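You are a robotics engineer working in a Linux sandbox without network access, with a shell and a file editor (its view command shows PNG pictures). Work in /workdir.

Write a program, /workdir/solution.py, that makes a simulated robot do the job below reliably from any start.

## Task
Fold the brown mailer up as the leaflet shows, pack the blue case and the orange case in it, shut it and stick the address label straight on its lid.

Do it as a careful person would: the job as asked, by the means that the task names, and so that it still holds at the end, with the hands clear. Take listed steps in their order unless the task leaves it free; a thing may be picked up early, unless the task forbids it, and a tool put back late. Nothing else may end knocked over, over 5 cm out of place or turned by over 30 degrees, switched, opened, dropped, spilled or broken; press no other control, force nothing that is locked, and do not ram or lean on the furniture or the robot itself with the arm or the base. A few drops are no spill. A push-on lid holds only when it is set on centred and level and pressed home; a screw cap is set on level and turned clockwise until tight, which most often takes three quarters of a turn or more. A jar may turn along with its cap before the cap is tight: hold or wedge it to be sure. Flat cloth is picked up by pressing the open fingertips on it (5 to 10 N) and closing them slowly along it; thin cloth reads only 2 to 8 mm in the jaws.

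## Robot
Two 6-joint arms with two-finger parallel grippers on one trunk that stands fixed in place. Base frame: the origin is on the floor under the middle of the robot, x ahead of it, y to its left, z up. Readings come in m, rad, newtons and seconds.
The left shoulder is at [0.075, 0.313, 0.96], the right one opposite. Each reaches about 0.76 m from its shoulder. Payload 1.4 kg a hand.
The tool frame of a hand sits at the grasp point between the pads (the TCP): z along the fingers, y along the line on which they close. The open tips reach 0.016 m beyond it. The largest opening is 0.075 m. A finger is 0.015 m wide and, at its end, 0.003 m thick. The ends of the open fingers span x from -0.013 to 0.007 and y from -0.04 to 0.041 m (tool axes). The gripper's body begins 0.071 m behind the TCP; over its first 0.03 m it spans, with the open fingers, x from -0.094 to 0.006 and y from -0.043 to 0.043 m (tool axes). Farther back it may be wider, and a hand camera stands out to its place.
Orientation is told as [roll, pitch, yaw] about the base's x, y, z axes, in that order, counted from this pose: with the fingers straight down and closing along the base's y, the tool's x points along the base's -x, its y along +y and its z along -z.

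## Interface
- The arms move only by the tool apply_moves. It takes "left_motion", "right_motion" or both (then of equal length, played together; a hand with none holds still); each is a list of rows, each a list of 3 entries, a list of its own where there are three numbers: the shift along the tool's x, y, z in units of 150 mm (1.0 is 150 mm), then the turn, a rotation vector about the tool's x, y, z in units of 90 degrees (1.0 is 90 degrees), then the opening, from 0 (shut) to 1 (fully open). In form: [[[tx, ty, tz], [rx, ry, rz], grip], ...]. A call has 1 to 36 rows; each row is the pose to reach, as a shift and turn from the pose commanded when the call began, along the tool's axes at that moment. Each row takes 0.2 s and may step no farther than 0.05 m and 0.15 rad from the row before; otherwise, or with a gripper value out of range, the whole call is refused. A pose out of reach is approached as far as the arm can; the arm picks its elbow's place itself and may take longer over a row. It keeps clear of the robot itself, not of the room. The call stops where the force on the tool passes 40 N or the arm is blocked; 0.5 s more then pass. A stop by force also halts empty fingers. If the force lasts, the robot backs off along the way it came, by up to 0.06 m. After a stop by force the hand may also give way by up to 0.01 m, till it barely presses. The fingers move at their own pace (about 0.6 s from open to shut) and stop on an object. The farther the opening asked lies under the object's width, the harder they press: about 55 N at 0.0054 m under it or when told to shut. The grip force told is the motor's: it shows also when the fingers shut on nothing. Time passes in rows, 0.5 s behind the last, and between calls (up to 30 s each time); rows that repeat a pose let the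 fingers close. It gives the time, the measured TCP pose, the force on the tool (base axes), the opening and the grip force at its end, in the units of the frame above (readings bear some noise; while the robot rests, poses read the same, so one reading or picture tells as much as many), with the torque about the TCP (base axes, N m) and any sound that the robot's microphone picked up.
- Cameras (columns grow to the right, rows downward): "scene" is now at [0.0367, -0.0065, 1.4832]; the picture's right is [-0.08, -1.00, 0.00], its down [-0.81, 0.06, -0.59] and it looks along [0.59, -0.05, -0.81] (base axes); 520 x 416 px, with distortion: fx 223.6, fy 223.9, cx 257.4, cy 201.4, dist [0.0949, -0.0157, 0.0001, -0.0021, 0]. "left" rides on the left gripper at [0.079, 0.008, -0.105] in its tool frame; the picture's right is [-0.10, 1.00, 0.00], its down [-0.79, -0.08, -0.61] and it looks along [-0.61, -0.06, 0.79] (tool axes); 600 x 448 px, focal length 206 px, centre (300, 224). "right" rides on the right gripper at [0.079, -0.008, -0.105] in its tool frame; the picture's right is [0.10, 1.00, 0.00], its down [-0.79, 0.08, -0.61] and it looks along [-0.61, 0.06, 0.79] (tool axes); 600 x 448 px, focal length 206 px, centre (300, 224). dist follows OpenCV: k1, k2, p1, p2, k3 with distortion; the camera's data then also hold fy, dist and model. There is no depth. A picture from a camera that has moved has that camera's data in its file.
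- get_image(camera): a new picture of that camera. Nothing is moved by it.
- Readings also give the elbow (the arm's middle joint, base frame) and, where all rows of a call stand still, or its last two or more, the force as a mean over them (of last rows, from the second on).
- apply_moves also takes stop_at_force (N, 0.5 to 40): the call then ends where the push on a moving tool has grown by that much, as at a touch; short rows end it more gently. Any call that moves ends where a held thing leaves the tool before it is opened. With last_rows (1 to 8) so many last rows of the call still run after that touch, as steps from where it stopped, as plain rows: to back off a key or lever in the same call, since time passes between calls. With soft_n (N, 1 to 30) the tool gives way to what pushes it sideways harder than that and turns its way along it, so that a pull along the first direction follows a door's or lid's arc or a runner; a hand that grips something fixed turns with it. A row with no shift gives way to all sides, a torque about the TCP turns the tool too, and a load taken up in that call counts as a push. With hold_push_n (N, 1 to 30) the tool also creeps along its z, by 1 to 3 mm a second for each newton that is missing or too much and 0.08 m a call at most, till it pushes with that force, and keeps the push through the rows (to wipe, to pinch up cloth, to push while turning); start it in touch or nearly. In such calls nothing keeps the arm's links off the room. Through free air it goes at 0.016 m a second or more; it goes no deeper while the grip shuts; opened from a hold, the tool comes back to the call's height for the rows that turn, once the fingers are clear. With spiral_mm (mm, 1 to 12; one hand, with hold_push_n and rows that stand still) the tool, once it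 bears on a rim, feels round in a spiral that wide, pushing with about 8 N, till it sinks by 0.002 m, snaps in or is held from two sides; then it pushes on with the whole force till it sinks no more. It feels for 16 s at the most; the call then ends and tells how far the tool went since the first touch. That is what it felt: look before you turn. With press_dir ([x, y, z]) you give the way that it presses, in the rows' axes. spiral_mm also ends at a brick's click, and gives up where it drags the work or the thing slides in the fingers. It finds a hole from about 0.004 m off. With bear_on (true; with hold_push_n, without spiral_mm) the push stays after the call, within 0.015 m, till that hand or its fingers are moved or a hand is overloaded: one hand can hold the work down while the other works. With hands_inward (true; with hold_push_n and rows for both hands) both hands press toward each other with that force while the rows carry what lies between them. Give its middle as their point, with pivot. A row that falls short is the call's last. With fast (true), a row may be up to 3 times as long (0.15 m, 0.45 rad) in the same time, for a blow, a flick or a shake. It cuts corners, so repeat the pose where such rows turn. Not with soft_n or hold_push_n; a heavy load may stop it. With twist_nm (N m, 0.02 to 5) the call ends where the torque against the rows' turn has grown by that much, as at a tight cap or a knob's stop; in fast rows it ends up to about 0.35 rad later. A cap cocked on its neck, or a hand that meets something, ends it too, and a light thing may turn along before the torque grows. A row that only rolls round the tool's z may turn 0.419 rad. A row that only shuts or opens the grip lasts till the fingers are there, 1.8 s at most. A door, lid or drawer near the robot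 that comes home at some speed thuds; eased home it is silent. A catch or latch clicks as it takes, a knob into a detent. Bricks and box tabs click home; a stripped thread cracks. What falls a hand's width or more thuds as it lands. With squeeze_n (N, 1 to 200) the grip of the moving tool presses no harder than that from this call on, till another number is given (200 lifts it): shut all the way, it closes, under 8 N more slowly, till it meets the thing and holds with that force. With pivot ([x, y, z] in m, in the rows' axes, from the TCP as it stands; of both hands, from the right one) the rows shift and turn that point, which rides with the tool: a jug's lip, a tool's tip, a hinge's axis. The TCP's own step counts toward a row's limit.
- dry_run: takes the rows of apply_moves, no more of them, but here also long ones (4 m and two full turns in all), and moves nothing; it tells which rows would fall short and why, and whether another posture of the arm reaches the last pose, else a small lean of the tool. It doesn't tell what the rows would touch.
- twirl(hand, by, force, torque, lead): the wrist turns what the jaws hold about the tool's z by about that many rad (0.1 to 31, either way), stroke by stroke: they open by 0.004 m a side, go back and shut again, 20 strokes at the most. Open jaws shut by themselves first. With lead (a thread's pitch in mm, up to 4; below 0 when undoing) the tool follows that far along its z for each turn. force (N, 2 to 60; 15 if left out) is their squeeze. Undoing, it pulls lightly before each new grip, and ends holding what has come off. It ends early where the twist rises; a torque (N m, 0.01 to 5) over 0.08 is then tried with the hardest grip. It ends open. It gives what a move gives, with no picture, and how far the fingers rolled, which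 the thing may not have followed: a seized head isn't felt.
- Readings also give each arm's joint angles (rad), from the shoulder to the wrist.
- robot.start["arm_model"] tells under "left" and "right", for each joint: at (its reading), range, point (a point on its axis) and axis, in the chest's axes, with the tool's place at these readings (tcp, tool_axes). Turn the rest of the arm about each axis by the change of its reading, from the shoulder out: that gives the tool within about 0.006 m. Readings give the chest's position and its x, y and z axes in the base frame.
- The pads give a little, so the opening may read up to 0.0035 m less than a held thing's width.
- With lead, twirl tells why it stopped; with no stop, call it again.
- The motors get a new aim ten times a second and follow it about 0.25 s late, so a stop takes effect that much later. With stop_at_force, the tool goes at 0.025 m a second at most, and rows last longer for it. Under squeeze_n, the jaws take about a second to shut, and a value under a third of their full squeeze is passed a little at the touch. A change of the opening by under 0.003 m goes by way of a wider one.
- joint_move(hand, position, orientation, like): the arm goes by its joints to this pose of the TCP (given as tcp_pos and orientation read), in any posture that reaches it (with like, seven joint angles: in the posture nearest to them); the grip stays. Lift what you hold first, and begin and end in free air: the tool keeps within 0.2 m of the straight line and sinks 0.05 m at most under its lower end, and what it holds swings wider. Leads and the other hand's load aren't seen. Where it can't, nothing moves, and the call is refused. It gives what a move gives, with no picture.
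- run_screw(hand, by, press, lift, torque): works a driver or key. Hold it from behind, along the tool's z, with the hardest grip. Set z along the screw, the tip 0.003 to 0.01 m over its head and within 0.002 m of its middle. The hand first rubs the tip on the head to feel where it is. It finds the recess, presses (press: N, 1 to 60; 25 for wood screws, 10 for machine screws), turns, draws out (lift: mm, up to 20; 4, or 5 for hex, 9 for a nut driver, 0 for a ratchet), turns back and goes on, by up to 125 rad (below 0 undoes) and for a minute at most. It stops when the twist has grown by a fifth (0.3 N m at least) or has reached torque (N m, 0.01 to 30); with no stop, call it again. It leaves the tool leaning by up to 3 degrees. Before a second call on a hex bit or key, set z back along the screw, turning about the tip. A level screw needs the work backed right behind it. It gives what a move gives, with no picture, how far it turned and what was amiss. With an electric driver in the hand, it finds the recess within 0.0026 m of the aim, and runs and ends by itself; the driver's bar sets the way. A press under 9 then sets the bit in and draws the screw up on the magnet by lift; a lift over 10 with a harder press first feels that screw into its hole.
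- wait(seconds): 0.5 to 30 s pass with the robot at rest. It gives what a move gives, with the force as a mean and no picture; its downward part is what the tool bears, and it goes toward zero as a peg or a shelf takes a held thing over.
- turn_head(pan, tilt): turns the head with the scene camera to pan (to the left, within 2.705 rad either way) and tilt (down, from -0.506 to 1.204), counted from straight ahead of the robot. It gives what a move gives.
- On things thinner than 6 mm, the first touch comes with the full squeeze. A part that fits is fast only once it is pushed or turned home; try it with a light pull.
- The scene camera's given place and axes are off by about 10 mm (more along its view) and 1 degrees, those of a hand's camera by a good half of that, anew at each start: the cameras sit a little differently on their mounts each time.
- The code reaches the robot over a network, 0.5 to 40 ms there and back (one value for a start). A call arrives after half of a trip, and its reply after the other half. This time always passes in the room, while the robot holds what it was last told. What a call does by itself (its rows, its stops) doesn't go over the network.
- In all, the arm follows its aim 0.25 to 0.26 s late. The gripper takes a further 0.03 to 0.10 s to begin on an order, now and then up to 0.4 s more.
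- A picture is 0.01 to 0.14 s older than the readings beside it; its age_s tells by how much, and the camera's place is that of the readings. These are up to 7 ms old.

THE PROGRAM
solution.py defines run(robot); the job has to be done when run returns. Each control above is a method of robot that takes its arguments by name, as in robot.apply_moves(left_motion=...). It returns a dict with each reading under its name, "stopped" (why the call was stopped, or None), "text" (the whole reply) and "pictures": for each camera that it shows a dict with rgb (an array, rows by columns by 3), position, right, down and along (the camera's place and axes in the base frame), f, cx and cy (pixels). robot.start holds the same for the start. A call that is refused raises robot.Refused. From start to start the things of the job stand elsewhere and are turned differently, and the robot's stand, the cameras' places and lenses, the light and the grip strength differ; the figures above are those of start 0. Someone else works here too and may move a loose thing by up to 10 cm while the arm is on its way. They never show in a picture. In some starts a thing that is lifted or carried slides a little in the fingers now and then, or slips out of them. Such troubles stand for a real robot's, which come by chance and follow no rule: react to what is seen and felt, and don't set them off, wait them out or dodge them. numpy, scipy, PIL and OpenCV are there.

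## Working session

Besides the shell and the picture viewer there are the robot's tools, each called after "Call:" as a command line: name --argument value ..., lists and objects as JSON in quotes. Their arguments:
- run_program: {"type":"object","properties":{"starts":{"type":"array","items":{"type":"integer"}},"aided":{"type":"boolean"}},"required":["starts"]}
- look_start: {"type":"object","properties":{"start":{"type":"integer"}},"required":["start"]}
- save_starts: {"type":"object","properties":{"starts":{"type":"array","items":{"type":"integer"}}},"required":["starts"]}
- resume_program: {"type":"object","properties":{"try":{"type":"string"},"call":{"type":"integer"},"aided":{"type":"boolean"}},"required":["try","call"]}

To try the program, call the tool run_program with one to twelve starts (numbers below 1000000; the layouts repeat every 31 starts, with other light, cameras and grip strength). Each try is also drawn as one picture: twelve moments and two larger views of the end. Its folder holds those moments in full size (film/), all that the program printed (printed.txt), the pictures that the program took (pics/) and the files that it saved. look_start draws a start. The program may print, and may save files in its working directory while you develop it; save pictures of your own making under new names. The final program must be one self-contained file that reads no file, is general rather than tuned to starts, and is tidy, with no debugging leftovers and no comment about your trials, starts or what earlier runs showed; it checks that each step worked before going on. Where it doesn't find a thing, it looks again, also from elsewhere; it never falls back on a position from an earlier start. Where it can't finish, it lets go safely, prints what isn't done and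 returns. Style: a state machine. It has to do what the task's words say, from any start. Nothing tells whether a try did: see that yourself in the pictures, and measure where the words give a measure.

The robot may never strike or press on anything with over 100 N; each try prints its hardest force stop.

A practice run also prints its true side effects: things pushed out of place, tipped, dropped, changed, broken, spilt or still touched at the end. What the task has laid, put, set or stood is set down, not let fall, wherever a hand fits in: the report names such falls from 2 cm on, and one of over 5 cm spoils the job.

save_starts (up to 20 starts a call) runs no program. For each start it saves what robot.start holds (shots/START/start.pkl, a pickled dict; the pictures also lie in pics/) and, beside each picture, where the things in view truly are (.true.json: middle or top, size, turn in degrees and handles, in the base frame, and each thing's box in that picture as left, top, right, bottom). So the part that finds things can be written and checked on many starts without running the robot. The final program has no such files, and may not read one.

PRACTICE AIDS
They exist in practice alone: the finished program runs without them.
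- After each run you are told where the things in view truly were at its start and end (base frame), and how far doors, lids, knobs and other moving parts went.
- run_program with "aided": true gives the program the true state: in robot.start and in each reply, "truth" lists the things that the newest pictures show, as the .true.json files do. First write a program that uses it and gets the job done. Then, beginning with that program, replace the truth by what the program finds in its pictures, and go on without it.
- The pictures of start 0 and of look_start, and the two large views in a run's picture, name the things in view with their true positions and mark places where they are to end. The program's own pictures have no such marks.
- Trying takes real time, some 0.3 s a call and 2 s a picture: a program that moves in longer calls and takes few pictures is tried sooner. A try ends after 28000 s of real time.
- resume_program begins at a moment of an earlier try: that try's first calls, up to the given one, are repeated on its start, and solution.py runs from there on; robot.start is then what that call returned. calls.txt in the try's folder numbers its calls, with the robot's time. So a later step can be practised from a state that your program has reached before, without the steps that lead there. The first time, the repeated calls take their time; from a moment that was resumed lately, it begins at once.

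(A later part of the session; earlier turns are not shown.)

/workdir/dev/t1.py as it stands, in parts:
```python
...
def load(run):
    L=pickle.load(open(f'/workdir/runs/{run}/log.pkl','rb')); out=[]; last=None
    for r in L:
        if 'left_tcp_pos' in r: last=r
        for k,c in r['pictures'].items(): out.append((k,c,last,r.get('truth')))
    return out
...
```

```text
truly, at the start (base frame, m): brown mailer middle [0.488, 0.121, 0.741], turned 65.0 degrees; blue case middle [0.615, 0.378, 0.748], turned 27.0 degrees; brown mailer inside top [0.484, 0.123, 0.743], turned 65.0 degrees; orange case middle [0.405, 0.376, 0.748], turned 143.0 degrees; address label middle [0.503, -0.231, 0.815], turned -59.0 degrees; brown mailer left inner wall middle [0.416, -0.035, 0.741], turned to -0.0 degrees (shut 90.0, open 0.0); brown mailer left lid wing middle [0.31, 0.101, 0.741], turned to 0.0 degrees (shut 90.0, open 0.0); brown mailer left back ear middle [0.377, 0.06, 0.741], turned to 0.0 degrees (shut 90.0, open 0.0); brown mailer left wall top middle [0.428, -0.008, 0.741], turned to -0.0 degrees (shut 90.0, open 0.0); yellow lead middle [0.363, 0.562, 0.743]; brown mailer left outer wall middle [0.441, 0.02, 0.741], turned to -0.0 degrees (shut 90.0, open 0.0); yellow plug middle [0.34, 0.688, 0.747], turned 5.0 degrees; brown mailer lid middle [0.349, 0.185, 0.741], turned to -0.0 degrees (shut 90.0, open 0.0); brown mailer back wall middle [0.417, 0.153, 0.741], turned to -0.0 degrees (shut 90.0, open 0.0); green lead middle [0.447, 0.562, 0.743]; yellow plug middle [0.386, 0.688, 0.747], turned 1.0 degrees
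truly, at the end (base frame, m): brown mailer middle [0.443, 0.061, 0.741], turned -83.0 degrees; address label middle [0.447, 0.041, 0.796], turned -83.0 degrees; yellow lead middle [0.363, 0.562, 0.743]; green lead middle [0.447, 0.562, 0.743]; yellow plug middle [0.34, 0.688, 0.747], turned 5.0 degrees; brown mailer left wall top middle [0.434, 0.141, 0.797], turned to 79.4 degrees (shut 90.0, open 0.0); yellow plug middle [0.386, 0.688, 0.747], turned 1.0 degrees; green knurled adaptor middle [0.51, -0.625, 0.767], turned -90.0 degrees; brown mailer left front ear middle [0.402, 0.137, 0.77], turned to 89.8 degrees (shut 90.0, open 0.0); brown mailer left outer wall middle [0.433, 0.144, 0.769], turned to 89.6 degrees (shut 90.0, open 0.0); green plug middle [0.424, 0.688, 0.747], turned 177.0 degrees; brown mailer left inner wall middle [0.434, 0.137, 0.771], turned to 99.7 degrees (shut 90.0, open 0.0); label feeder middle [0.545, -0.207, 0.777], turned -59.0 degrees; green plug middle [0.47, 0.688, 0.747], turned 1.0 degrees; brown mailer lid middle [0.444, 0.061, 0.794], turned to 91.4 degrees (shut 90.0, open 0.0); brown mailer front wall middle [0.39, 0.055, 0.768], turned to 81.3 degrees (shut 90.0, open 0.0)
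truly, parts that move: brown mailer left inner wall turns from 90 (shut) to 0 (open) degrees: -0 at the start, -1.8 to 109.7 on the way, 99.7 at the end; brown mailer left lid wing turns from 90 (shut) to 0 (open) degrees: 0 at the start, -0.1 to 172 on the way, 100.3 at the end; brown mailer left back ear turns from 90 (shut) to 0 (open) degrees: 0 at the start, -5.2 to 156 on the way, 89.4 at the end; brown mailer left wall top turns from 90 (shut) to 0 (open) degrees: -0 at the start, -1.5 to 92.2 on the way, 79.4 at the end; brown mailer left outer wall turns from 90 (shut) to 0 (open) degrees: -0 at the start, -0 to 90.5 on the way, 89.6 at the end; brown mailer lid turns from 90 (shut) to 0 (open) degrees: -0 at the start, -3 to 91.4 on the way, 91.4 at the end; brown mailer back wall turns from 90 (shut) to 0 (open) degrees: -0 at the start, -0 to 139.8 on the way, 91.4 at the end; brown mailer right lid wing turns from 90 (shut) to 0 (open) degrees: 0 at the start, 0 to 172 on the way, 100.6 at the end

start 123: the program ran to its end; ended at 898 s after 486 calls; force stops 0; side effects: none; picture: runs/129_start123/film.png
truly, at the start (base frame, m): brown mailer middle [0.503, -0.011, 0.741], turned 149.0 degrees; blue case middle [0.395, 0.281, 0.748], turned -58.0 degrees; brown mailer inside top [0.501, -0.014, 0.743], turned 149.0 degrees; orange case middle [0.607, 0.144, 0.748], turned 39.0 degrees; address label middle [0.556, -0.344, 0.815], turned -59.0 degrees; brown mailer right lid wing middle [0.346, -0.095, 0.741], turned to 0.0 degrees (shut 90.0, open 0.0); brown mailer tuck flap middle [0.389, -0.203, 0.741], turned to -0.0 degrees (shut 90.0, open 0.0); brown mailer lid middle [0.425, -0.142, 0.741], turned to -0.0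 degrees (shut 90.0, open 0.0); brown mailer right back ear middle [0.377, -0.024, 0.741], turned to 0.0 degrees (shut 90.0, open 0.0); brown mailer back wall middle [0.463, -0.077, 0.741], turned to -0.0 degrees (shut 90.0, open 0.0); brown mailer left lid wing middle [0.504, -0.189, 0.741], turned to 0.0 degrees (shut 90.0, open 0.0); brown mailer right inner wall middle [0.355, 0.077, 0.741], turned to -0.0 degrees (shut 90.0, open 0.0); brown mailer right outer wall middle [0.407, 0.046, 0.741], turned to -0.0 degrees (shut 90.0, open 0.0); brown mailer right wall top middle [0.381, 0.062, 0.741], turned to -0.0 degrees (shut 90.0, open 0.0); brown mailer left back ear middle [0.552, -0.127, 0.741], turned to 0.0 degrees (shut 90.0, open 0.0); brown mailer right front ear middle [0.454, 0.106, 0.741], turned to -0.0 degrees (shut 90.0, open 0.0)
truly, at the end (base frame, m): brown mailer middle [0.494, 0.081, 0.741], turned -79.0 degrees; address label middle [0.504, 0.065, 0.796], turned -79.0 degrees; yellow lead middle [0.363, 0.462, 0.743]; green lead middle [0.447, 0.462, 0.743]; yellow plug middle [0.34, 0.588, 0.747], turned 5.0 degrees; yellow plug middle [0.386, 0.588, 0.747], turned 1.0 degrees; green plug middle [0.424, 0.588, 0.747], turned 177.0 degrees; green plug middle [0.47, 0.588, 0.747], turned 1.0 degrees; brown mailer left wall top middle [0.478, 0.16, 0.797], turned to 81.7 degrees (shut 90.0, open 0.0); brown mailer left front ear middle [0.446, 0.154, 0.77], turned to 89.8 degrees (shut 90.0, open 0.0); label feeder middle [0.598, -0.319, 0.777], turned -59.0 degrees; brown mailer left outer wall middle [0.477, 0.163, 0.769], turned to 89.5 degrees (shut 90.0, open 0.0); brown mailer left inner wall middle [0.479, 0.156, 0.771], turned to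 97.5 degrees (shut 90.0, open 0.0); green knurled adaptor middle [0.51, -0.725, 0.767], turned -90.0 degrees; brown mailer lid middle [0.494, 0.081, 0.794], turned to 91.4 degrees (shut 90.0, open 0.0); brown mailer front wall middle [0.441, 0.071, 0.768], turned to 81.4 degrees (shut 90.0, open 0.0)
truly, parts that move: brown mailer right lid wing turns from 90 (shut) to 0 (open) degrees: 0 at the start, -0.1 to 172 on the way, 100.5 at the end; brown mailer tuck flap turns from 90 (shut) to 0 (open) degrees: -0 at the start, -0 to 116.9 on the way, 87.9 at the end; brown mailer lid turns from 90 (shut) to 0 (open) degrees: -0 at the start, -0.7 to 91.4 on the way, 91.4 at the end; brown mailer right back ear turns from 90 (shut) to 0 (open) degrees: 0 at the start, -5.6 to 155.7 on the way, 89.4 at the end; brown mailer back wall turns from 90 (shut) to 0 (open) degrees: -0 at the start, -0 to 140.5 on the way, 91.4 at the end; brown mailer left lid wing turns from 90 (shut) to 0 (open) degrees: 0 at the start, 0 to 172 on the way, 99.9 at the end; brown mailer right inner wall turns from 90 (shut) to 0 (open) degrees: -0 at the start, -0 to 108.6 on the way, 100.3 at the end; brown mailer right outer wall turns from 90 (shut) to 0 (open) degrees: -0 at the start, -1.7 to 91.6 on the way, 89.6 at the end

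start 124: the program ran to its end; ended at 810 s after 460 calls; force stops 0; side effects: none; picture: runs/129_start124/film.png
truly, at the start (base frame, m): brown mailer middle [0.465, 0.047, 0.741], turned -126.0 degrees; blue case middle [0.493, 0.319, 0.748], turned 154.0 degrees; brown mailer inside top [0.468, 0.044, 0.743], turned -126.0 degrees; orange case middle [0.668, 0.281, 0.748], turned -102.0 degrees; address label middle [0.542, -0.262, 0.815], turned -116.0 degrees; brown mailer right inner wall middle [0.364, -0.093, 0.741], turned to -0.0 degrees (shut 90.0, open 0.0); brown mailer right wall top middle [0.382, -0.068, 0.741], turned to -0.0 degrees (shut 90.0, open 0.0); brown mailer right outer wall middle [0.4, -0.043, 0.741], turned to -0.0 degrees (shut 90.0, open 0.0); brown mailer right front ear middle [0.344, 0.009, 0.741], turned to -0.0 degrees (shut 90.0, open 0.0); brown mailer left front ear middle [0.463, 0.173, 0.741], turned to -0.0 degrees (shut 90.0, open 0.0); brown mailer front wall middle [0.403, 0.092, 0.741], turned to 0.0 degrees (shut 90.0, open 0.0); brown mailer right back ear middle [0.467, -0.08, 0.741], turned to 0.0 degrees (shut 90.0, open 0.0); brown mailer left outer wall middle [0.53, 0.137, 0.741], turned to -0.0 degrees (shut 90.0, open 0.0); brown mailer right lid wing middle [0.535, -0.117, 0.741], turned to 0.0 degrees (shut 90.0, open 0.0); brown mailer back wall middle [0.527, 0.001, 0.741], turned to -0.0 degrees (shut 90.0, open 0.0); brown mailer left wall top middle [0.548, 0.162, 0.741], turned to -0.0 degrees (shut 90.0, open 0.0)
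truly, at the end (base frame, m): brown mailer middle [0.438, 0.058, 0.741], turned -83.0 degrees; address label middle [0.441, 0.04, 0.796], turned -83.0 degrees; yellow lead middle [0.413, 0.512, 0.743]; green lead middle [0.497, 0.512, 0.743]; yellow plug middle [0.39, 0.638, 0.747], turned 5.0 degrees; yellow plug middle [0.436, 0.638, 0.747], turned 1.0 degrees; brown mailer left wall top middle [0.428, 0.138, 0.797], turned to 82.4 degrees (shut 90.0, open 0.0); brown mailer left front ear middle [0.397, 0.134, 0.77], turned to 89.8 degrees (shut 90.0, open 0.0); brown mailer left outer wall middle [0.428, 0.141, 0.769], turned to 89.5 degrees (shut 90.0, open 0.0); brown mailer left inner wall middle [0.429, 0.134, 0.771], turned to 96.8 degrees (shut 90.0, open 0.0); label feeder middle [0.585, -0.282, 0.777], turned -116.0 degrees; green knurled adaptor middle [0.56, -0.675, 0.767], turned -90.0 degrees; brown mailer lid middle [0.439, 0.058, 0.794], turned to 91.4 degrees (shut 90.0, open 0.0); brown mailer front wall middle [0.385, 0.052, 0.768], turned to 81.6 degrees (shut 90.0, open 0.0); brown mailer tuck flap middle [0.392, 0.053, 0.768], turned to 87.9 degrees (shut 90.0, open 0.0)
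truly, parts that move: brown mailer right inner wall turns from 90 (shut) to 0 (open) degrees: -0 at the start, -0 to 109.8 on the way, 99.6 at the end; brown mailer right wall top turns from 90 (shut) to 0 (open) degrees: -0 at the start, -0.1 to 86.7 on the way, 79.5 at the end; brown mailer right outer wall turns from 90 (shut) to 0 (open) degrees: -0 at the start, -1.9 to 90.9 on the way, 89.6 at the end; brown mailer right front ear turns from 90 (shut) to 0 (open) degrees: -0 at the start, -0 to 150.2 on the way, 89.7 at the end; brown mailer left front ear turns from 90 (shut) to 0 (open) degrees: -0 at the start, -0.9 to 149.4 on the way, 89.8 at the end; brown mailer front wall turns from 90 (shut) to 0 (open) degrees: 0 at the start, -3.7 to 86.3 on the way, 81.6 at the end; brown mailer right back ear turns from 90 (shut) to 0 (open) degrees: 0 at the start, -4.4 to 158.9 on the way, 89.4 at the end; brown mailer left outer wall turns from 90 (shut) to 0 (open) degrees: -0 at the start, -0 to 90.5 on the way, 89.5 at the end

start 125: the program ran to its end; ended at 863 s after 461 calls; force stops 0; side effects: none; picture: runs/129_start125/film.png
truly, at the start (base frame, m): brown mailer middle [0.378, 0.051, 0.741], turned -121.0 degrees; blue case middle [0.606, 0.287, 0.748], turned -146.0 degrees; brown mailer inside top [0.381, 0.049, 0.743], turned -121.0 degrees; orange case middle [0.436, 0.377, 0.748], turned -43.0 degrees; address label middle [0.479, -0.222, 0.815], turned -105.0 degrees; brown mailer right wall top middle [0.304, -0.07, 0.741], turned to -0.0 degrees (shut 90.0, open 0.0); brown mailer right front ear middle [0.261, 0.004, 0.741], turned to -0.0 degrees (shut 90.0, open 0.0); brown mailer right outer wall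 middle [0.32, -0.044, 0.741], turned to -0.0 degrees (shut 90.0, open 0.0); brown mailer right inner wall middle [0.288, -0.096, 0.741], turned to -0.0 degrees (shut 90.0, open 0.0); brown mailer right back ear middle [0.39, -0.075, 0.741], turned to 0.0 degrees (shut 90.0, open 0.0); brown mailer front wall middle [0.313, 0.091, 0.741], turned to 0.0 degrees (shut 90.0, open 0.0); brown mailer back wall middle [0.444, 0.011, 0.741], turned to -0.0 degrees (shut 90.0, open 0.0); yellow lead middle [0.313, 0.562, 0.743]; brown mailer right lid wing middle [0.46, -0.107, 0.741], turned to 0.0 degrees (shut 90.0, open 0.0); brown mailer left front ear middle [0.367, 0.177, 0.741], turned to -0.0 degrees (shut 90.0, open 0.0); brown mailer lid middle [0.508, -0.029, 0.741], turned to -0.0 degrees (shut 90.0, open 0.0)
truly, at the end (base frame, m): brown mailer middle [0.442, 0.054, 0.741], turned -82.0 degrees; address label middle [0.441, 0.036, 0.796], turned -83.0 degrees; yellow lead middle [0.313, 0.562, 0.743]; green lead middle [0.397, 0.562, 0.743]; green knurled adaptor middle [0.46, -0.625, 0.767], turned -90.0 degrees; brown mailer left wall top middle [0.431, 0.133, 0.797], turned to 79.2 degrees (shut 90.0, open 0.0); yellow plug middle [0.29, 0.688, 0.747], turned 5.0 degrees; yellow plug middle [0.336, 0.688, 0.747], turned 1.0 degrees; green plug middle [0.374, 0.688, 0.747], turned 178.0 degrees; label feeder middle [0.526, -0.234, 0.777], turned -105.0 degrees; brown mailer left front ear middle [0.399, 0.129, 0.771], turned to 89.8 degrees (shut 90.0, open 0.0); brown mailer left outer wall middle [0.43, 0.137, 0.769], turned to 89.6 degrees (shut 90.0, open 0.0); green plug middle [0.42, 0.688, 0.747], turned 1.0 degrees; brown mailer left inner wall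 middle [0.431, 0.13, 0.771], turned to 99.9 degrees (shut 90.0, open 0.0); fittings board middle [0.55, -0.655, 0.748], turned -90.0 degrees; brown mailer lid middle [0.442, 0.054, 0.794], turned to 91.4 degrees (shut 90.0, open 0.0)
truly, parts that move: brown mailer right wall top turns from 90 (shut) to 0 (open) degrees: -0 at the start, -0.1 to 88 on the way, 79 at the end; brown mailer right front ear turns from 90 (shut) to 0 (open) degrees: -0 at the start, -0 to 159.3 on the way, 89.8 at the end; brown mailer right outer wall turns from 90 (shut) to 0 (open) degrees: -0 at the start, -1.8 to 91.2 on the way, 89.6 at the end; brown mailer right inner wall turns from 90 (shut) to 0 (open) degrees: -0 at the start, -0 to 111.8 on the way, 100.1 at the end; brown mailer right back ear turns from 90 (shut) to 0 (open) degrees: 0 at the start, -5 to 156.1 on the way, 89.4 at the end; brown mailer front wall turns from 90 (shut) to 0 (open) degrees: 0 at the start, -4.2 to 86 on the way, 81.2 at the end; brown mailer back wall turns from 90 (shut) to 0 (open) degrees: -0 at the start, -0 to 139.9 on the way, 91.4 at the end; brown mailer right lid wing turns from 90 (shut) to 0 (open) degrees: 0 at the start, 0 to 172 on the way, 100.3 at the end

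start 126: the program ran to its end; ended at 930 s after 507 calls; force stops 0; side effects: none; picture: runs/129_start126/film.png
truly, at the start (base frame, m): brown mailer middle [0.382, 0.059, 0.741], turned -106.0 degrees; blue case middle [0.427, 0.284, 0.748], turned 76.0 degrees; brown mailer inside top [0.385, 0.058, 0.743], turned -106.0 degrees; orange case middle [0.24, 0.156, 0.748], turned -120.0 degrees; address label middle [0.509, -0.315, 0.815], turned -77.0 degrees; brown mailer right wall top middle [0.342, -0.077, 0.741], turned to -0.0 degrees (shut 90.0, open 0.0); brown mailer right inner wall middle [0.334, -0.106, 0.741], turned to -0.0 degrees (shut 90.0, open 0.0); brown mailer right outer wall middle [0.351, -0.047, 0.741], turned to -0.0 degrees (shut 90.0, open 0.0); brown mailer right front ear middle [0.281, -0.017, 0.741], turned to -0.0 degrees (shut 90.0, open 0.0); brown mailer right back ear middle [0.426, -0.059, 0.741], turned to 0.0 degrees (shut 90.0, open 0.0); brown mailer left front ear middle [0.337, 0.178, 0.741], turned to -0.0 degrees (shut 90.0, open 0.0); brown mailer left wall top middle [0.421, 0.195, 0.741], turned to -0.0 degrees (shut 90.0, open 0.0); brown mailer left inner wall middle [0.43, 0.224, 0.741], turned to -0.0 degrees (shut 90.0, open 0.0); brown mailer front wall middle [0.308, 0.081, 0.741], turned to 0.0 degrees (shut 90.0, open 0.0); brown mailer left outer wall middle [0.413, 0.166, 0.741], turned to -0.0 degrees (shut 90.0, open 0.0); brown mailer right lid wing middle [0.503, -0.072, 0.741], turned to 0.0 degrees (shut 90.0, open 0.0)
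truly, at the end (base frame, m): brown mailer middle [0.458, 0.064, 0.741], turned -82.0 degrees; address label middle [0.461, 0.048, 0.796], turned -82.0 degrees; yellow lead middle [0.263, 0.462, 0.743]; green lead middle [0.347, 0.462, 0.743]; yellow plug middle [0.286, 0.588, 0.747], turned 1.0 degrees; green plug middle [0.324, 0.588, 0.747], turned 177.0 degrees; yellow plug middle [0.24, 0.588, 0.747], turned 5.0 degrees; green plug middle [0.37, 0.588, 0.747], turned 1.0 degrees; label feeder middle [0.556, -0.305, 0.777], turned -77.0 degrees; brown mailer left wall top middle [0.446, 0.144, 0.797], turned to 79.4 degrees (shut 90.0, open 0.0); brown mailer left front ear middle [0.414, 0.139, 0.77], turned to 89.8 degrees (shut 90.0, open 0.0); brown mailer left outer wall middle [0.445, 0.147, 0.769], turned to 89.6 degrees (shut 90.0, open 0.0); brown mailer left inner wall middle [0.446, 0.14, 0.771], turned to 99.8 degrees (shut 90.0, open 0.0); green knurled adaptor middle [0.41, -0.725, 0.767], turned -90.0 degrees; brown mailer lid middle [0.458, 0.064, 0.794], turned to 91.4 degrees (shut 90.0, open 0.0); yellow knurled adaptor middle [0.53, -0.725, 0.767], turned -90.0 degrees
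truly, parts that move: brown mailer right wall top turns from 90 (shut) to 0 (open) degrees: -0 at the start, -0 to 84.1 on the way, 78.8 at the end; brown mailer right inner wall turns from 90 (shut) to 0 (open) degrees: -0 at the start, -0 to 110 on the way, 100.3 at the end; brown mailer right outer wall turns from 90 (shut) to 0 (open) degrees: -0 at the start, -1.6 to 90.9 on the way, 89.6 at the end; brown mailer right front ear turns from 90 (shut) to 0 (open) degrees: -0 at the start, -0 to 157 on the way, 89.8 at the end; brown mailer right back ear turns from 90 (shut) to 0 (open) degrees: 0 at the start, -4.6 to 153.1 on the way, 89.4 at the end; brown mailer left front ear turns from 90 (shut) to 0 (open) degrees: -0 at the start, -1.5 to 154.5 on the way, 89.8 at the end; brown mailer left wall top turns from 90 (shut) to 0 (open) degrees: -0 at the start, -3.1 to 91.5 on the way, 79.4 at the end; brown mailer left inner wall turns from 90 (shut) to 0 (open) degrees: -0 at the start, -4.1 to 111.5 on the way, 99.8 at the end

start 127: the program ran to its end; ended at 995 s after 552 calls; force stops 3, the hardest at 40 N; side effects: none; picture: runs/129_start127/film.png
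truly, at the start (base frame, m): brown mailer middle [0.417, -0.071, 0.741], turned -56.0 degrees; blue case middle [0.37, 0.2, 0.748], turned -42.0 degrees; brown mailer inside top [0.421, -0.068, 0.743], turned -56.0 degrees; orange case middle [0.567, 0.16, 0.748], turned 106.0 degrees; address label middle [0.553, -0.394, 0.815], turned -61.0 degrees; brown mailer right front ear middle [0.411, -0.197, 0.741], turned to -0.0 degrees (shut 90.0, open 0.0); brown mailer front wall middle [0.354, -0.113, 0.741], turned to 0.0 degrees (shut 90.0, open 0.0); yellow lead middle [0.363, 0.412, 0.743]; yellow plug middle [0.34, 0.538, 0.747], turned 5.0 degrees; yellow plug middle [0.386, 0.538, 0.747], turned 1.0 degrees; brown mailer right outer wall middle [0.479, -0.163, 0.741], turned to -0.0 degrees (shut 90.0, open 0.0); brown mailer right wall top middle [0.496, -0.189, 0.741], turned to -0.0 degrees (shut 90.0, open 0.0); brown mailer left front ear middle [0.298, -0.028, 0.741], turned to -0.0 degrees (shut 90.0, open 0.0); green plug middle [0.424, 0.538, 0.747], turned 177.0 degrees; brown mailer right inner wall middle [0.513, -0.214, 0.741], turned to -0.0 degrees (shut 90.0, open 0.0); green lead middle [0.447, 0.412, 0.743]
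truly, at the end (base frame, m): brown mailer middle [0.475, 0.061, 0.741], turned -79.0 degrees; address label middle [0.482, 0.044, 0.796], turned -79.0 degrees; yellow lead middle [0.363, 0.412, 0.743]; yellow plug middle [0.34, 0.538, 0.747], turned 5.0 degrees; yellow plug middle [0.386, 0.538, 0.747], turned 1.0 degrees; green lead middle [0.447, 0.412, 0.743]; green plug middle [0.424, 0.538, 0.747], turned 177.0 degrees; green plug middle [0.47, 0.538, 0.747], turned 1.0 degrees; brown mailer left wall top middle [0.459, 0.14, 0.797], turned to 81.7 degrees (shut 90.0, open 0.0); label feeder middle [0.595, -0.371, 0.777], turned -61.0 degrees; brown mailer left front ear middle [0.428, 0.133, 0.77], turned to 89.8 degrees (shut 90.0, open 0.0); brown mailer left outer wall middle [0.458, 0.143, 0.769], turned to 89.5 degrees (shut 90.0, open 0.0); brown mailer left inner wall middle [0.46, 0.136, 0.771], turned to 97.5 degrees (shut 90.0, open 0.0); brown mailer lid middle [0.475, 0.061, 0.794], turned to 91.4 degrees (shut 90.0, open 0.0)
truly, parts that move: brown mailer right front ear turns from 90 (shut) to 0 (open) degrees: -0 at the start, -0 to 152.5 on the way, 89.8 at the end; brown mailer front wall turns from 90 (shut) to 0 (open) degrees: 0 at the start, -4 to 86.2 on the way, 81.5 at the end; brown mailer right outer wall turns from 90 (shut) to 0 (open) degrees: -0 at the start, -2.1 to 91.3 on the way, 89.6 at the end; brown mailer right wall top turns from 90 (shut) to 0 (open) degrees: -0 at the start, -0.1 to 87.3 on the way, 80.3 at the end; brown mailer left front ear turns from 90 (shut) to 0 (open) degrees: -0 at the start, -1.5 to 152.9 on the way, 89.8 at the end; brown mailer right inner wall turns from 90 (shut) to 0 (open) degrees: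 -0 at the start, -0 to 111.8 on the way, 98.8 at the end; brown mailer left back ear turns from 90 (shut) to 0 (open) degrees: 0 at the start, -6.4 to 158.1 on the way, 89.4 at the end; brown mailer left lid wing turns from 90 (shut) to 0 (open) degrees: 0 at the start, 0 to 172 on the way, 100.3 at the end
```

```bash
cd /workdir; wc -c runs/129_*/printed.txt | head -13; ls runs/129_start116/film; python3 - <<'E'
import cv2,glob,numpy as np
im=cv2.imread('runs/129_start116/film.png'); print(im.shape)
E
grep -il "thud\|fell\|drop" runs/129_*/calls.txt; head -5 runs/129_start127/calls.txt | cut -c1-250; grep -h -i "stop" runs/129_*/calls.txt | cut -c1-200 | head
```

```text
0 runs/129_start116/printed.txt
0 runs/129_start117/printed.txt
0 runs/129_start118/printed.txt
0 runs/129_start119/printed.txt
0 runs/129_start120/printed.txt
0 runs/129_start121/printed.txt
0 runs/129_start122/printed.txt
0 runs/129_start123/printed.txt
0 runs/129_start124/printed.txt
0 runs/129_start125/printed.txt
0 runs/129_start126/printed.txt
0 runs/129_start127/printed.txt
0 total
00_0s.png
01_98s.png
02_197s.png
03_363s.png
04_492s.png
05_593s.png
06_615s.png
07_632s.png
08_679s.png
09_740s.png
10_800s.png
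11_896s.png
(1000, 1280, 3)
1 1.1 s turn_head
2 3.7 s apply_moves
3 4.9 s apply_moves
4 5.0 s get_image
5 5.7 s get_image
```

View /workdir/runs/129_start127/film.png

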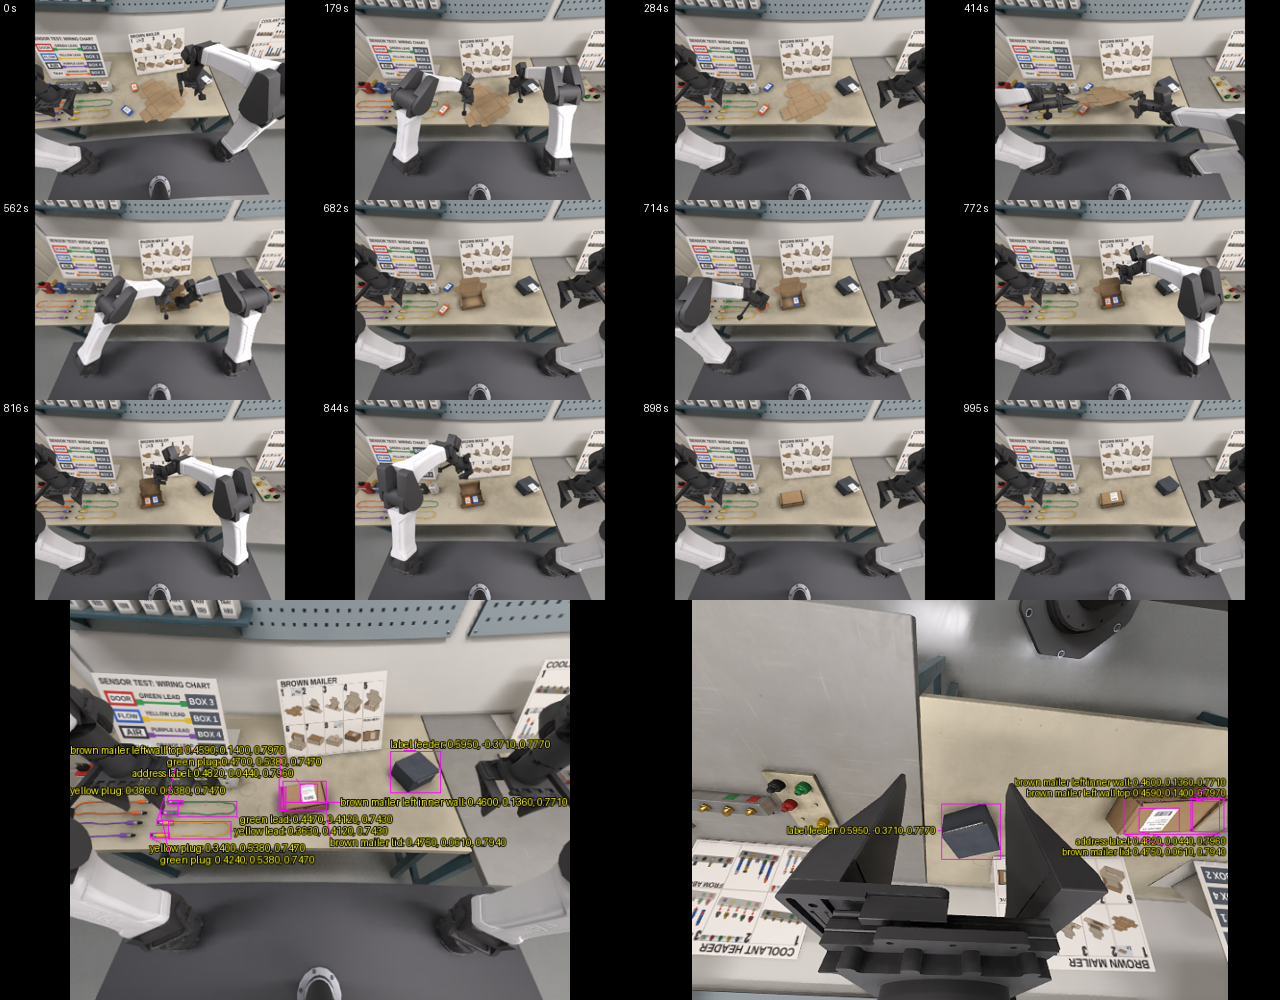

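```bash
cd /workdir; cat > dev/ends.py <<'E'
import sys,glob,json,os,cv2,numpy as np
def crop(f,P,half,size):
    j=json.load(open(f[:-4]+'.json')); im=cv2.imread(f)
    R=np.array([j['right'],j['down'],j['along']]); o=R@(np.array(P)-j['position']); u=o[:2]/o[2]*j['f']+[j['cx'],j['cy']]
    s=size/2/(half*j['f']/o[2])
    return cv2.warpAffine(im,np.array([[s,0,size/2-u[0]*s],[0,s,size/2-u[1]*s]]),(size,size),flags=cv2.INTER_CUBIC)
def blue_orange(im):
    b,g,r=[c.astype(float) for c in cv2.split(im)]
    return min(((b>r*1.5)&(b>70)).sum(),((r>g*1.7)&(r>110)).sum())
rows=[]
for d in sorted(glob.glob('/workdir/runs/%s_start*'%sys.argv[1]),key=lambda d:int(d.split('start')[-1])):
    P=[0.46,0.055,0.78]; S=sorted(glob.glob(d+'/pics/*_scene.png')); L=sorted(glob.glob(d+'/pics/*_left.png'))
    late=[f for f in S[len(S)//2:] if blue_orange(crop(f,P,0.075,100))>25]
    a=crop(late[-1] if late else S[-1],P,0.15,210); b=crop(L[-1],P,0.14,210); c=crop(S[-1],P,0.15,210)
    cv2.putText(a,d.split('start')[-1],(3,16),0,.6,(0,255,0),2); rows.append(np.hstack([a,b,c]))
if len(rows)%2: rows.append(rows[0]*0)
cv2.imwrite('/workdir/my/a.png',np.vstack([np.hstack(rows[i:i+2]) for i in range(0,len(rows),2)]))
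E
python3 dev/ends.py 129
```

```text
(no output)
```

View /workdir/my/a.png

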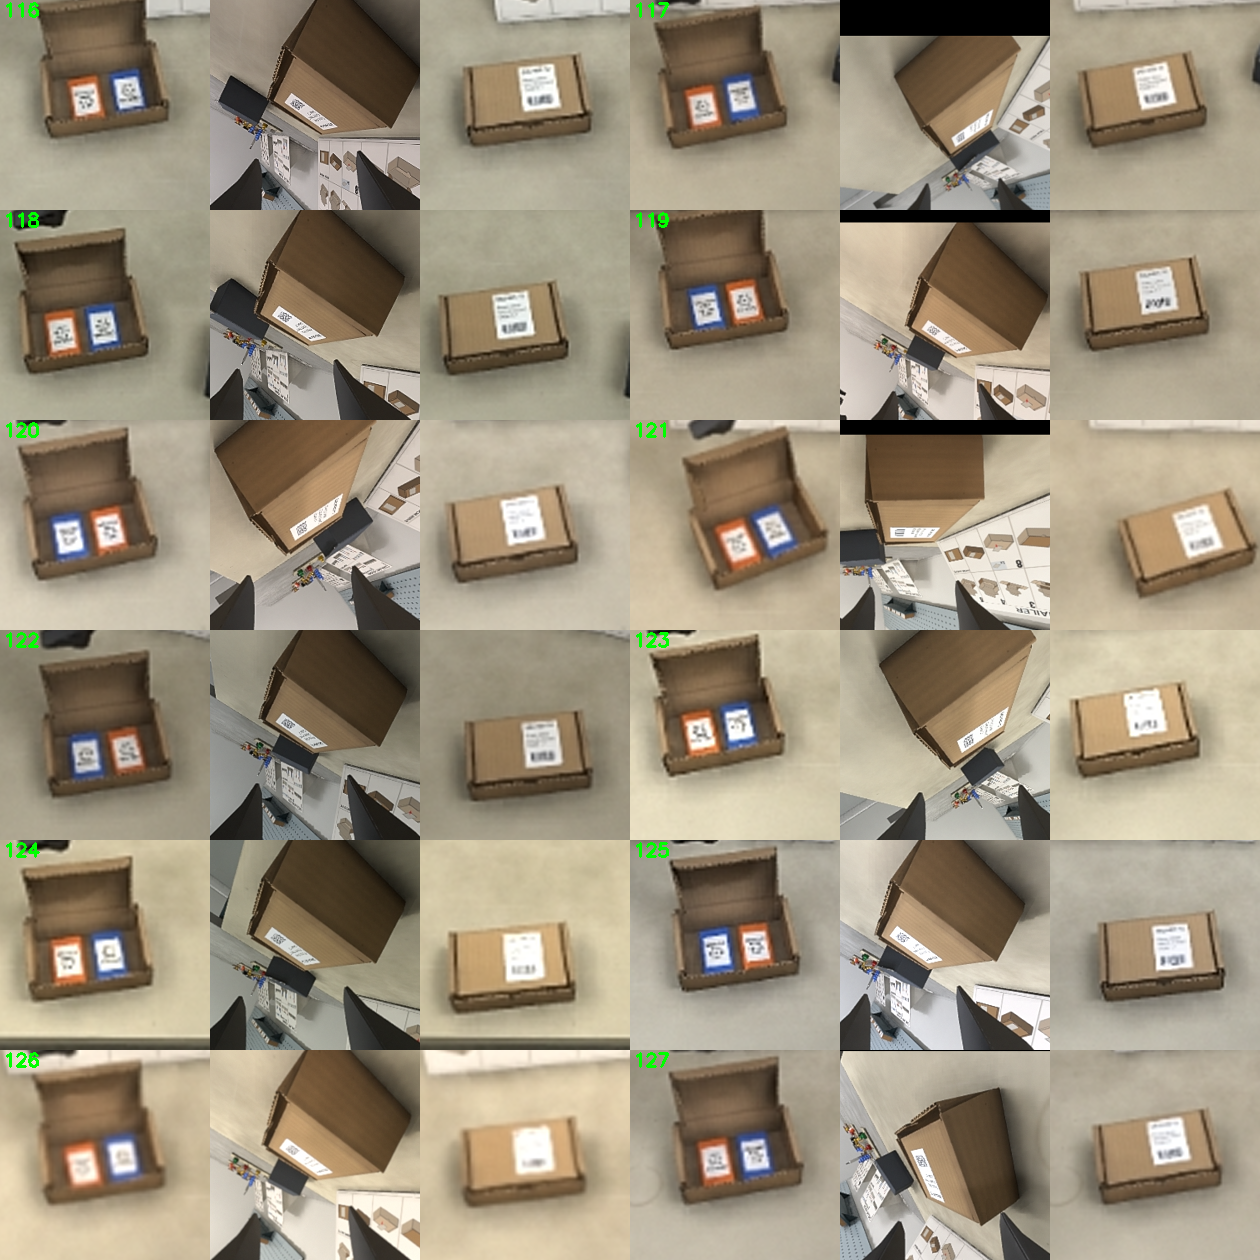

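```bash
cd /workdir; sed -n 1,40p solution.py; echo ......; grep -n "#" solution.py | cut -c1-170; echo; grep -n "open(\|print(\|import " solution.py; python -m pyflakes solution.py 2>&1 | head
```

```text
"""Fold a mailer up, pack two cases in it, shut it and stick the address label on its lid.

The job is a state machine (Job). It keeps a model of the mailer with all its folds, lays that onto pictures to check
each step, and goes to a reviewing state when a step has failed.
"""
import re
from collections import Counter
from contextlib import suppress
from functools import cached_property, partial

import cv2
import numpy as np
from scipy.ndimage import gaussian_filter1d
from scipy.optimize import least_squares
from scipy.sparse.csgraph import dijkstra
from scipy.spatial.transform import Rotation

# ---------------------------------------------------------------- geometry

TABLE = 0.74
HANDS = ("left", "right")
SIDE = {"left": 1, "right": -1}
OTHER = {"left": "right", "right": "left"}
DOWN = np.diag([-1.0, 1.0, -1.0])
EX, EY, EZ = np.eye(3)
DEG = np.pi / 180


def rot_x(a):
    c, s = np.cos(a), np.sin(a)
    return np.array([[1, 0, 0], [0, c, -s], [0, s, c]])


def rot_y(a):
    c, s = np.cos(a), np.sin(a)
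    return np.array([[c, 0, s], [0, 1, 0], [-s, 0, c]])


def rot_z(a):
    c, s = np.cos(a), np.sin(a)
......
18:# ---------------------------------------------------------------- geometry
68:# ---------------------------------------------------------------- arm kinematics
122:# ---------------------------------------------------------------- moving the arms
315:# ---------------------------------------------------------------- shapes of the mailer and the arms
474:FINGER_EDGES = np.array([[0, 0, -1], [-0.64, 0, -0.77]])  # the ways that they run from the tip
498:# ---------------------------------------------------------------- finding a way through the room
619:# ---------------------------------------------------------------- finding things in pictures
621:# For each colour: a strong and a weak channel, and the logarithm of their ratio (per unit of the table's warmth, and beyond).
927:# ---------------------------------------------------------------- the robot at its table
963:    # ------------------------------------------------------------ going places
1004:    # ------------------------------------------------------------ looking
1088:    # ------------------------------------------------------------ learning where the hands and cameras truly are
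1191:# ---------------------------------------------------------------- waypoints on the mailer (degrees and millimetres)
1361:# ---------------------------------------------------------------- choosing where on the table each piece of work is done
1368:WING_DRIFT = 12  # folding the wings pushes the box back
1369:LOW_CLUTTER = 0.006  # a fingertip may come this far over the outline of a lead
1442:# For each piece of work: where the mailer best lies for it (x, y, yaw), and some moments of it and of the way there.
1564:        parts.append([*self.stations["left"].at(-195, 55, 0), 0.07])  # the left hand's body at the back ear
1602:# ---------------------------------------------------------------- small skills that the steps share
1782:    # ------------------------------------------------------------ the cases
1917:    # ------------------------------------------------------------ sliding the flat blank
1958:# ---------------------------------------------------------------- the job, as a state machine
1960:# For each state that sorts things out after a failure, the states that it serves.
2000:    # ------------------------------------------------------------ getting ready
2053:    # ------------------------------------------------------------ front and back wall
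2198:    # ------------------------------------------------------------ the sides
2351:        self.clicked = m[hand + " top"] + m[hand + " inner"] > 150  # it stays rolled by itself only with its tab in
2361:    # ------------------------------------------------------------ packing and closing
2619:    # ------------------------------------------------------------ the label

6:import re
7:from collections import Counter
8:from contextlib import suppress
9:from functools import cached_property, partial
11:import cv2
12:import numpy as np
13:from scipy.ndimage import gaussian_filter1d
14:from scipy.optimize import least_squares
15:from scipy.sparse.csgraph import dijkstra
16:from scipy.spatial.transform import Rotation
1998:        print("Stopped, as %s. Not done: %s." % (trouble, ", ".join(part for part in PARTS if part not in self.done)))
python3.13: No module named pyflakes
```

```bash
cd /workdir; sed -n 288,505p src/j_job.py | grep -v '#DEV$'
```

```text
            raise Trouble("the fingertip didn't get under the %s side" % hand)
        self.run(hand, side_way(m, hand, 50, 0, 42, press=1.2), step=0.012)
        if hand == "left":
            self.stand_side(rest=3)
            self.run(hand, side_way(m, hand, 60, 0, 30), side_way(m, hand, 35, 0, 50), side_way(m, hand, 35, 0, 50, r=80),
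                     step=0.015)
            self.fold(side_folds(hand, 50, 0))
            self.nudge_back()
            self.meet_side()
        return "roll_side"

    def stand_side(self, **options):
        m, hand = self.mailer, self.side
        self.run(hand, side_way(m, hand, 70, 0, 25, press=1.3), side_way(m, hand, 90, 5, 10, press=1.5), step=0.012, **options)

    def meet_side(self):
        """Bring a fingertip to the outside of a side that stands off the table."""
        m, hand = self.mailer, self.side
        outer, rolled = m[hand + " outer"], m[hand + " top"] + m[hand + " inner"]
        if rolled > 45:
            self.go(hand, side_way(m, hand, outer, rolled, 0, r=42, off=25, grip=0.6))
            self.run(hand, side_way(m, hand, outer, rolled, 0, r=42, off=0, grip=0.6, pull=(-1, -2)), step=0.012)
            self.run(hand, roll_way(m, hand, rolled - 10, 42, 2, (-2, -2.5)), step=0.012)
        else:
            self.go(hand, side_way(m, hand, outer - 15, 0, 50, r=80))
            self.run(hand, side_way(m, hand, outer - 15, 0, 50))
            self.run(hand, side_way(m, hand, 50, 0, 42, press=1.2), step=0.012)

    def nudge_back(self):
        """Push the back wall upright by the lid's left wing; it has sagged since it was creased."""
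        m = self.mailer
        states = [m.but(back=angle) for angle in (m["back"] - 10, m["back"], 86, 100)]
        spots = [state.on("left wing", -104, 160, -6) for state in states]
        scenes = [(max(state, m, key=lambda m: m["back"]), point, None) for state, (point, _) in zip(states, spots)]
        R = self.best_axes("left", scenes, ("left wing",), m.R @ aim(lean(45, 170), -EY), (20, 30, 40, 50, 60, 72))
        ways = [at_tip(point, R, push=Q[:, 2] * force) for (point, Q), force in zip(spots, (0, 0.2, 0.5, 0.8))]
        self.go("left", ways[0])
        self.run("left", *ways[1:], step=0.015, rest=2)
        self.run("left", ways[2].back(0), ways[1].back(0), ways[1].toward(ways[0], 0.5).back(0), step=0.015)
        self.fold(back=85)

    def roll_side(self):
        """Roll the inner wall of a side over the ears and down into the box."""
        m, hand = self.mailer, self.side
        begun = m[hand + " top"] + m[hand + " inner"]
        if begun <= 45:
            self.stand_side()
            self.run(hand, side_way(m, hand, 92, 30, 5, r=36, off=4, press=2), step=0.012)
        for rolled, r, outside, pull in ((60, 34, 4, (-2, -2)), (80, 34, 18, (-1.5, -3)), (95, 34, 16, (-1.5, -3.5)),
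                                         (112, 34, 12, (-1.5, -4)), (128, 35, 2, (-1, -4)), (150, 39, 2, (0, -2)),
                                         (162, 44, 2, (0, -1))):
            if begun <= 45:
                self.run(hand, roll_way(m, hand, rolled, r, outside, pull), step=0.012)
            elif rolled > begun - 10:
                self.run(hand, roll_way(m, hand, rolled, max(r, 42), 2, pull), step=0.012)
        self.fold(side_done(hand))
        return "seat_side"

    def seat_side(self):
        """Squeeze a rolled side lightly and stroke it downward, till the tab of its inner wall clicks into the floor."""
        hand = self.side
        way = side_grip(self.mailer, hand).but(EZ * 0.003)
        for squeeze, lift in ((20, 0), (35, 0.002), (50, 0.004)):
            self.run(hand, way.but(EZ * lift), rest=6, squeeze_n=squeeze, step=0.005)
            width = self[hand].gap
            if width < 0.0105:
                break
            self.run(hand, way.but(EZ * lift, width / OPENING + 0.12), rest=1)
        if not 0.005 < width < 0.014 or self.lag(hand) > 0.025:
            raise Trouble("the %s side didn't roll over" % hand)
        for _ in range(7):
            light = way.but(EZ * 0.004, width / OPENING)
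            self.run(hand, way.but(grip=0.18), way.but(EZ * 0.007, 0.18), light, rest=3, squeeze_n=200)
            before = self[hand].tip()[2]
            self.move({hand: [light.but(push=-14 * EZ), light.but(-EZ * 0.014, push=-14 * EZ)]}, ramp=4, step=0.003, rest=2)
            slid = before - self[hand].tip()[2] > 0.007
            self.run(hand, light.but(-EZ * 0.011), ramp=8)
            self.run(hand, way.but(-EZ * 0.007, 0.18), rest=1)
            if self.clicked and slid:
                break
            width += -0.0003 if slid else 0.0005
        self.run(hand, way.but(grip=0.18), step=0.005)
        if not self.clicked:
            raise Trouble("the tab of the %s side didn't click home" % hand)
        self.done.add(hand + " side")
        return "swap_hands" if hand == "left" else "place_box"

    def swap_hands(self):
        """Hold the box by its finished side, and carry it to where the right hand has room."""
        if not self.shut("left", 50, side_grip(self.mailer, "left"), (5, 16)):
            raise Trouble("the left hand didn't get hold of the side wall")
        self.side = "right"
        if not self.parked("right"):
            self.let_go("right", 0.25, 0.07)
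            self.go("right", PARK["right"].but([0.05, 0.12, 0]))
        self.fold(front=83)
        self.carry_box(self.stations["right"])
        self.measure({"back": 3, "lid": 3})
        return "fold_ears"

    def review_side(self):
        """See how far a side has got, and take hold of the box again if it was lost."""
        hand, holder = self.side, OTHER[self.side]
        self.withdraw(hand)
        if self[holder].holds:
            self.ease(holder)
        else:
            self.withdraw(holder)
        stages = [side_folds(hand, *folds) for folds in ((3, 0), (30, 0), (50, 0), (52, 60), (60, 110), (90, 180))]
        m = self.measure({"back": 6, "lid": 3, hand + " outer": 8, hand + " inner": 12}, [stages])
        if not self[holder].holds and hand + " side" not in self.done and hand == "left":
            return "review_front"
        if not self[holder].holds or hand + " side" in self.done:
            self.take_side()
            return "swap_hands"
        if hand + " front ear" not in self.done or m[hand + " outer"] < 25:
            return "fold_ears"
        self.clicked = m[hand + " top"] + m[hand + " inner"] > 150  # it stays rolled by itself only with its tab in
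        if self.clicked:
            self.go(hand, side_grip(m, hand, 0.5).back(0.075))
            self.run(hand, side_grip(m, hand, 0.5).but(EZ * 0.003), step=0.015)
            return "seat_side"
        if hand == "left" and m["back"] < 82:
            self.nudge_back()
        self.meet_side()
        return "roll_side"

    # ------------------------------------------------------------ packing and closing

    def place_box(self):
        """Carry the box to where it is packed and shut."""
        if not self.parked("right"):
            self.let_go("right", 0.4, 0.08)
            self.park("right")
        self.fold(BOXED)
        self.choose_station("closing", but=[name for name in CASES if name + " case" in self.done])
        station = self.stations["closing"]
        self.carry_box(station.placed((0, WING_DRIFT), station.middle, station["yaw"]))
        self.let_go("left", 0.45, 0.08)
        return "pack"

    def pack(self):
        """Lay the cases side by side into the box."""
        for _ in range(6):
            self.park()
            self.measure({"back": 3, "lid": 3})
            view = self.look()
            inside = {name: self.case_in_box(name, view) for name in CASES}
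            self.done -= {name + " case" for name in CASES}
            self.done |= {name + " case" for name in CASES if inside[name] is not None}
            outside = [name for name in CASES if inside[name] is None]
            if not outside:
                return "fold_wings"
            for name in outside:
                self.spot_case(name)
            name = max(outside, key=lambda name: self.case_hold(name, self.cases[name], [PACKING_LEAN])[2])
            room = self.case_hold(name, self.cases[name], [PACKING_LEAN])[2]
            if room < 0.002:
                rim = rim_points(self.mailer)
                self.move_case(name, np.c_[rim, np.full(len(rim), 0.02)], room)
            taken = [x for x in inside.values() if x is not None]
            self.pack_case(name, -30 * np.sign(taken[0]) if taken else 30)
        raise Trouble("the cases don't stay in the box")

    def hold_flap(self, hand, x):
        """Pinch the tuck flap. The hand goes along with the lid as the pinch bends it, so that the box stays where it is."""
        def opened(m):
            way = flap_grip(m.but(flap=max(10, m["flap"])), hand, x, np.clip(flap_slope(m), 25, 60), 0.8)
            droop = np.clip(flap_slope(m) / 30 - 3, 0, 1)
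            return way.but(m.way(0, -0.005, -0.008) * droop, 0.8 + 0.15 * droop)

        self.go(hand, opened(self.mailer).back(0.06))
        m = self.confirm({"back": 3, "lid": 4, "flap": 8})
        self.run(hand, opened(m), step=0.015)
        tilt = np.clip(flap_slope(m), 20, 60)
        bend = tilt - flap_slope(m)
        self.fold(lid=m["lid"] + 0.35 * bend, flap=m["flap"] + 0.65 * bend)
        if not self.shut(hand, 40, flap_grip(self.mailer, hand, x, tilt)):
            raise Trouble("the %s hand missed the tuck flap" % hand)
        if self.mailer["lid"] < 20:
            self.run(hand, flap_grip(self.mailer, hand, x, tilt, push=(0, -3)))

    def steady_box(self):
        """Bear on the top of the left side with the left hand."""
        self.go("left", side_rest(self.mailer).but(EZ * 0.02), margin=0.008)
        self.press_on(side_rest(self.confirm({"back": 3, "lid": 4, "flap": 8})), "left", 9)
        if self.lag("left") > 0.014:
            raise Trouble("the left hand has slid off the box")

    def measure_lid(self):
        """See the box with its lid standing open, and how far its wings are folded."""
        wings = [hand + " wing" for hand in HANDS]
        return self.measure({"back": 3, "lid": 4, "flap": 8} | dict.fromkeys(wings, 10),
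                            [[{wing: angle} for angle in (0, 30, 60, 95)] for wing in wings])

    def fold_wings(self):
        """Fold each wing of the lid in, while the other hand steadies the lid by its tuck flap."""
        for turn, hand in enumerate(("right", "left") * 3):
            s, wing = -SIDE[hand], hand + " wing"
            enough = 91 if turn < 4 else 75
            before = self.measure_lid()
            if before[wing] < enough:
                self.hold_flap(OTHER[hand], -25 * s)
                m = self.measure({"back": 3, "lid": 5, "flap": 8})
                self.overbend(hand, wing, (s * (LID_X + 32), 160), 178, 2.2, aim(lean(60, 90 - 100 * s), -s * EX),
                              (30, 45, 60, 75), counter=self[OTHER[hand]].goal.but(push=m.way(0, -4.5, -4)))
                self.park(hand)
                self.let_go(OTHER[hand], 0.8, 0.07)
                self.fold(back=83, lid=0, flap=max(8, before["flap"]))
                self.park()
            elif self.mailer[OTHER[hand] + " wing"] >= enough:
                self.fold(WINGS_IN)
                if self.astray():
                    return "fetch_box"
                return "tuck_lid" if self.visits["open_lid"] and self.mailer["flap"] > 35 else "bend_flap"
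        raise Trouble("the lid's wings don't stay folded")
```

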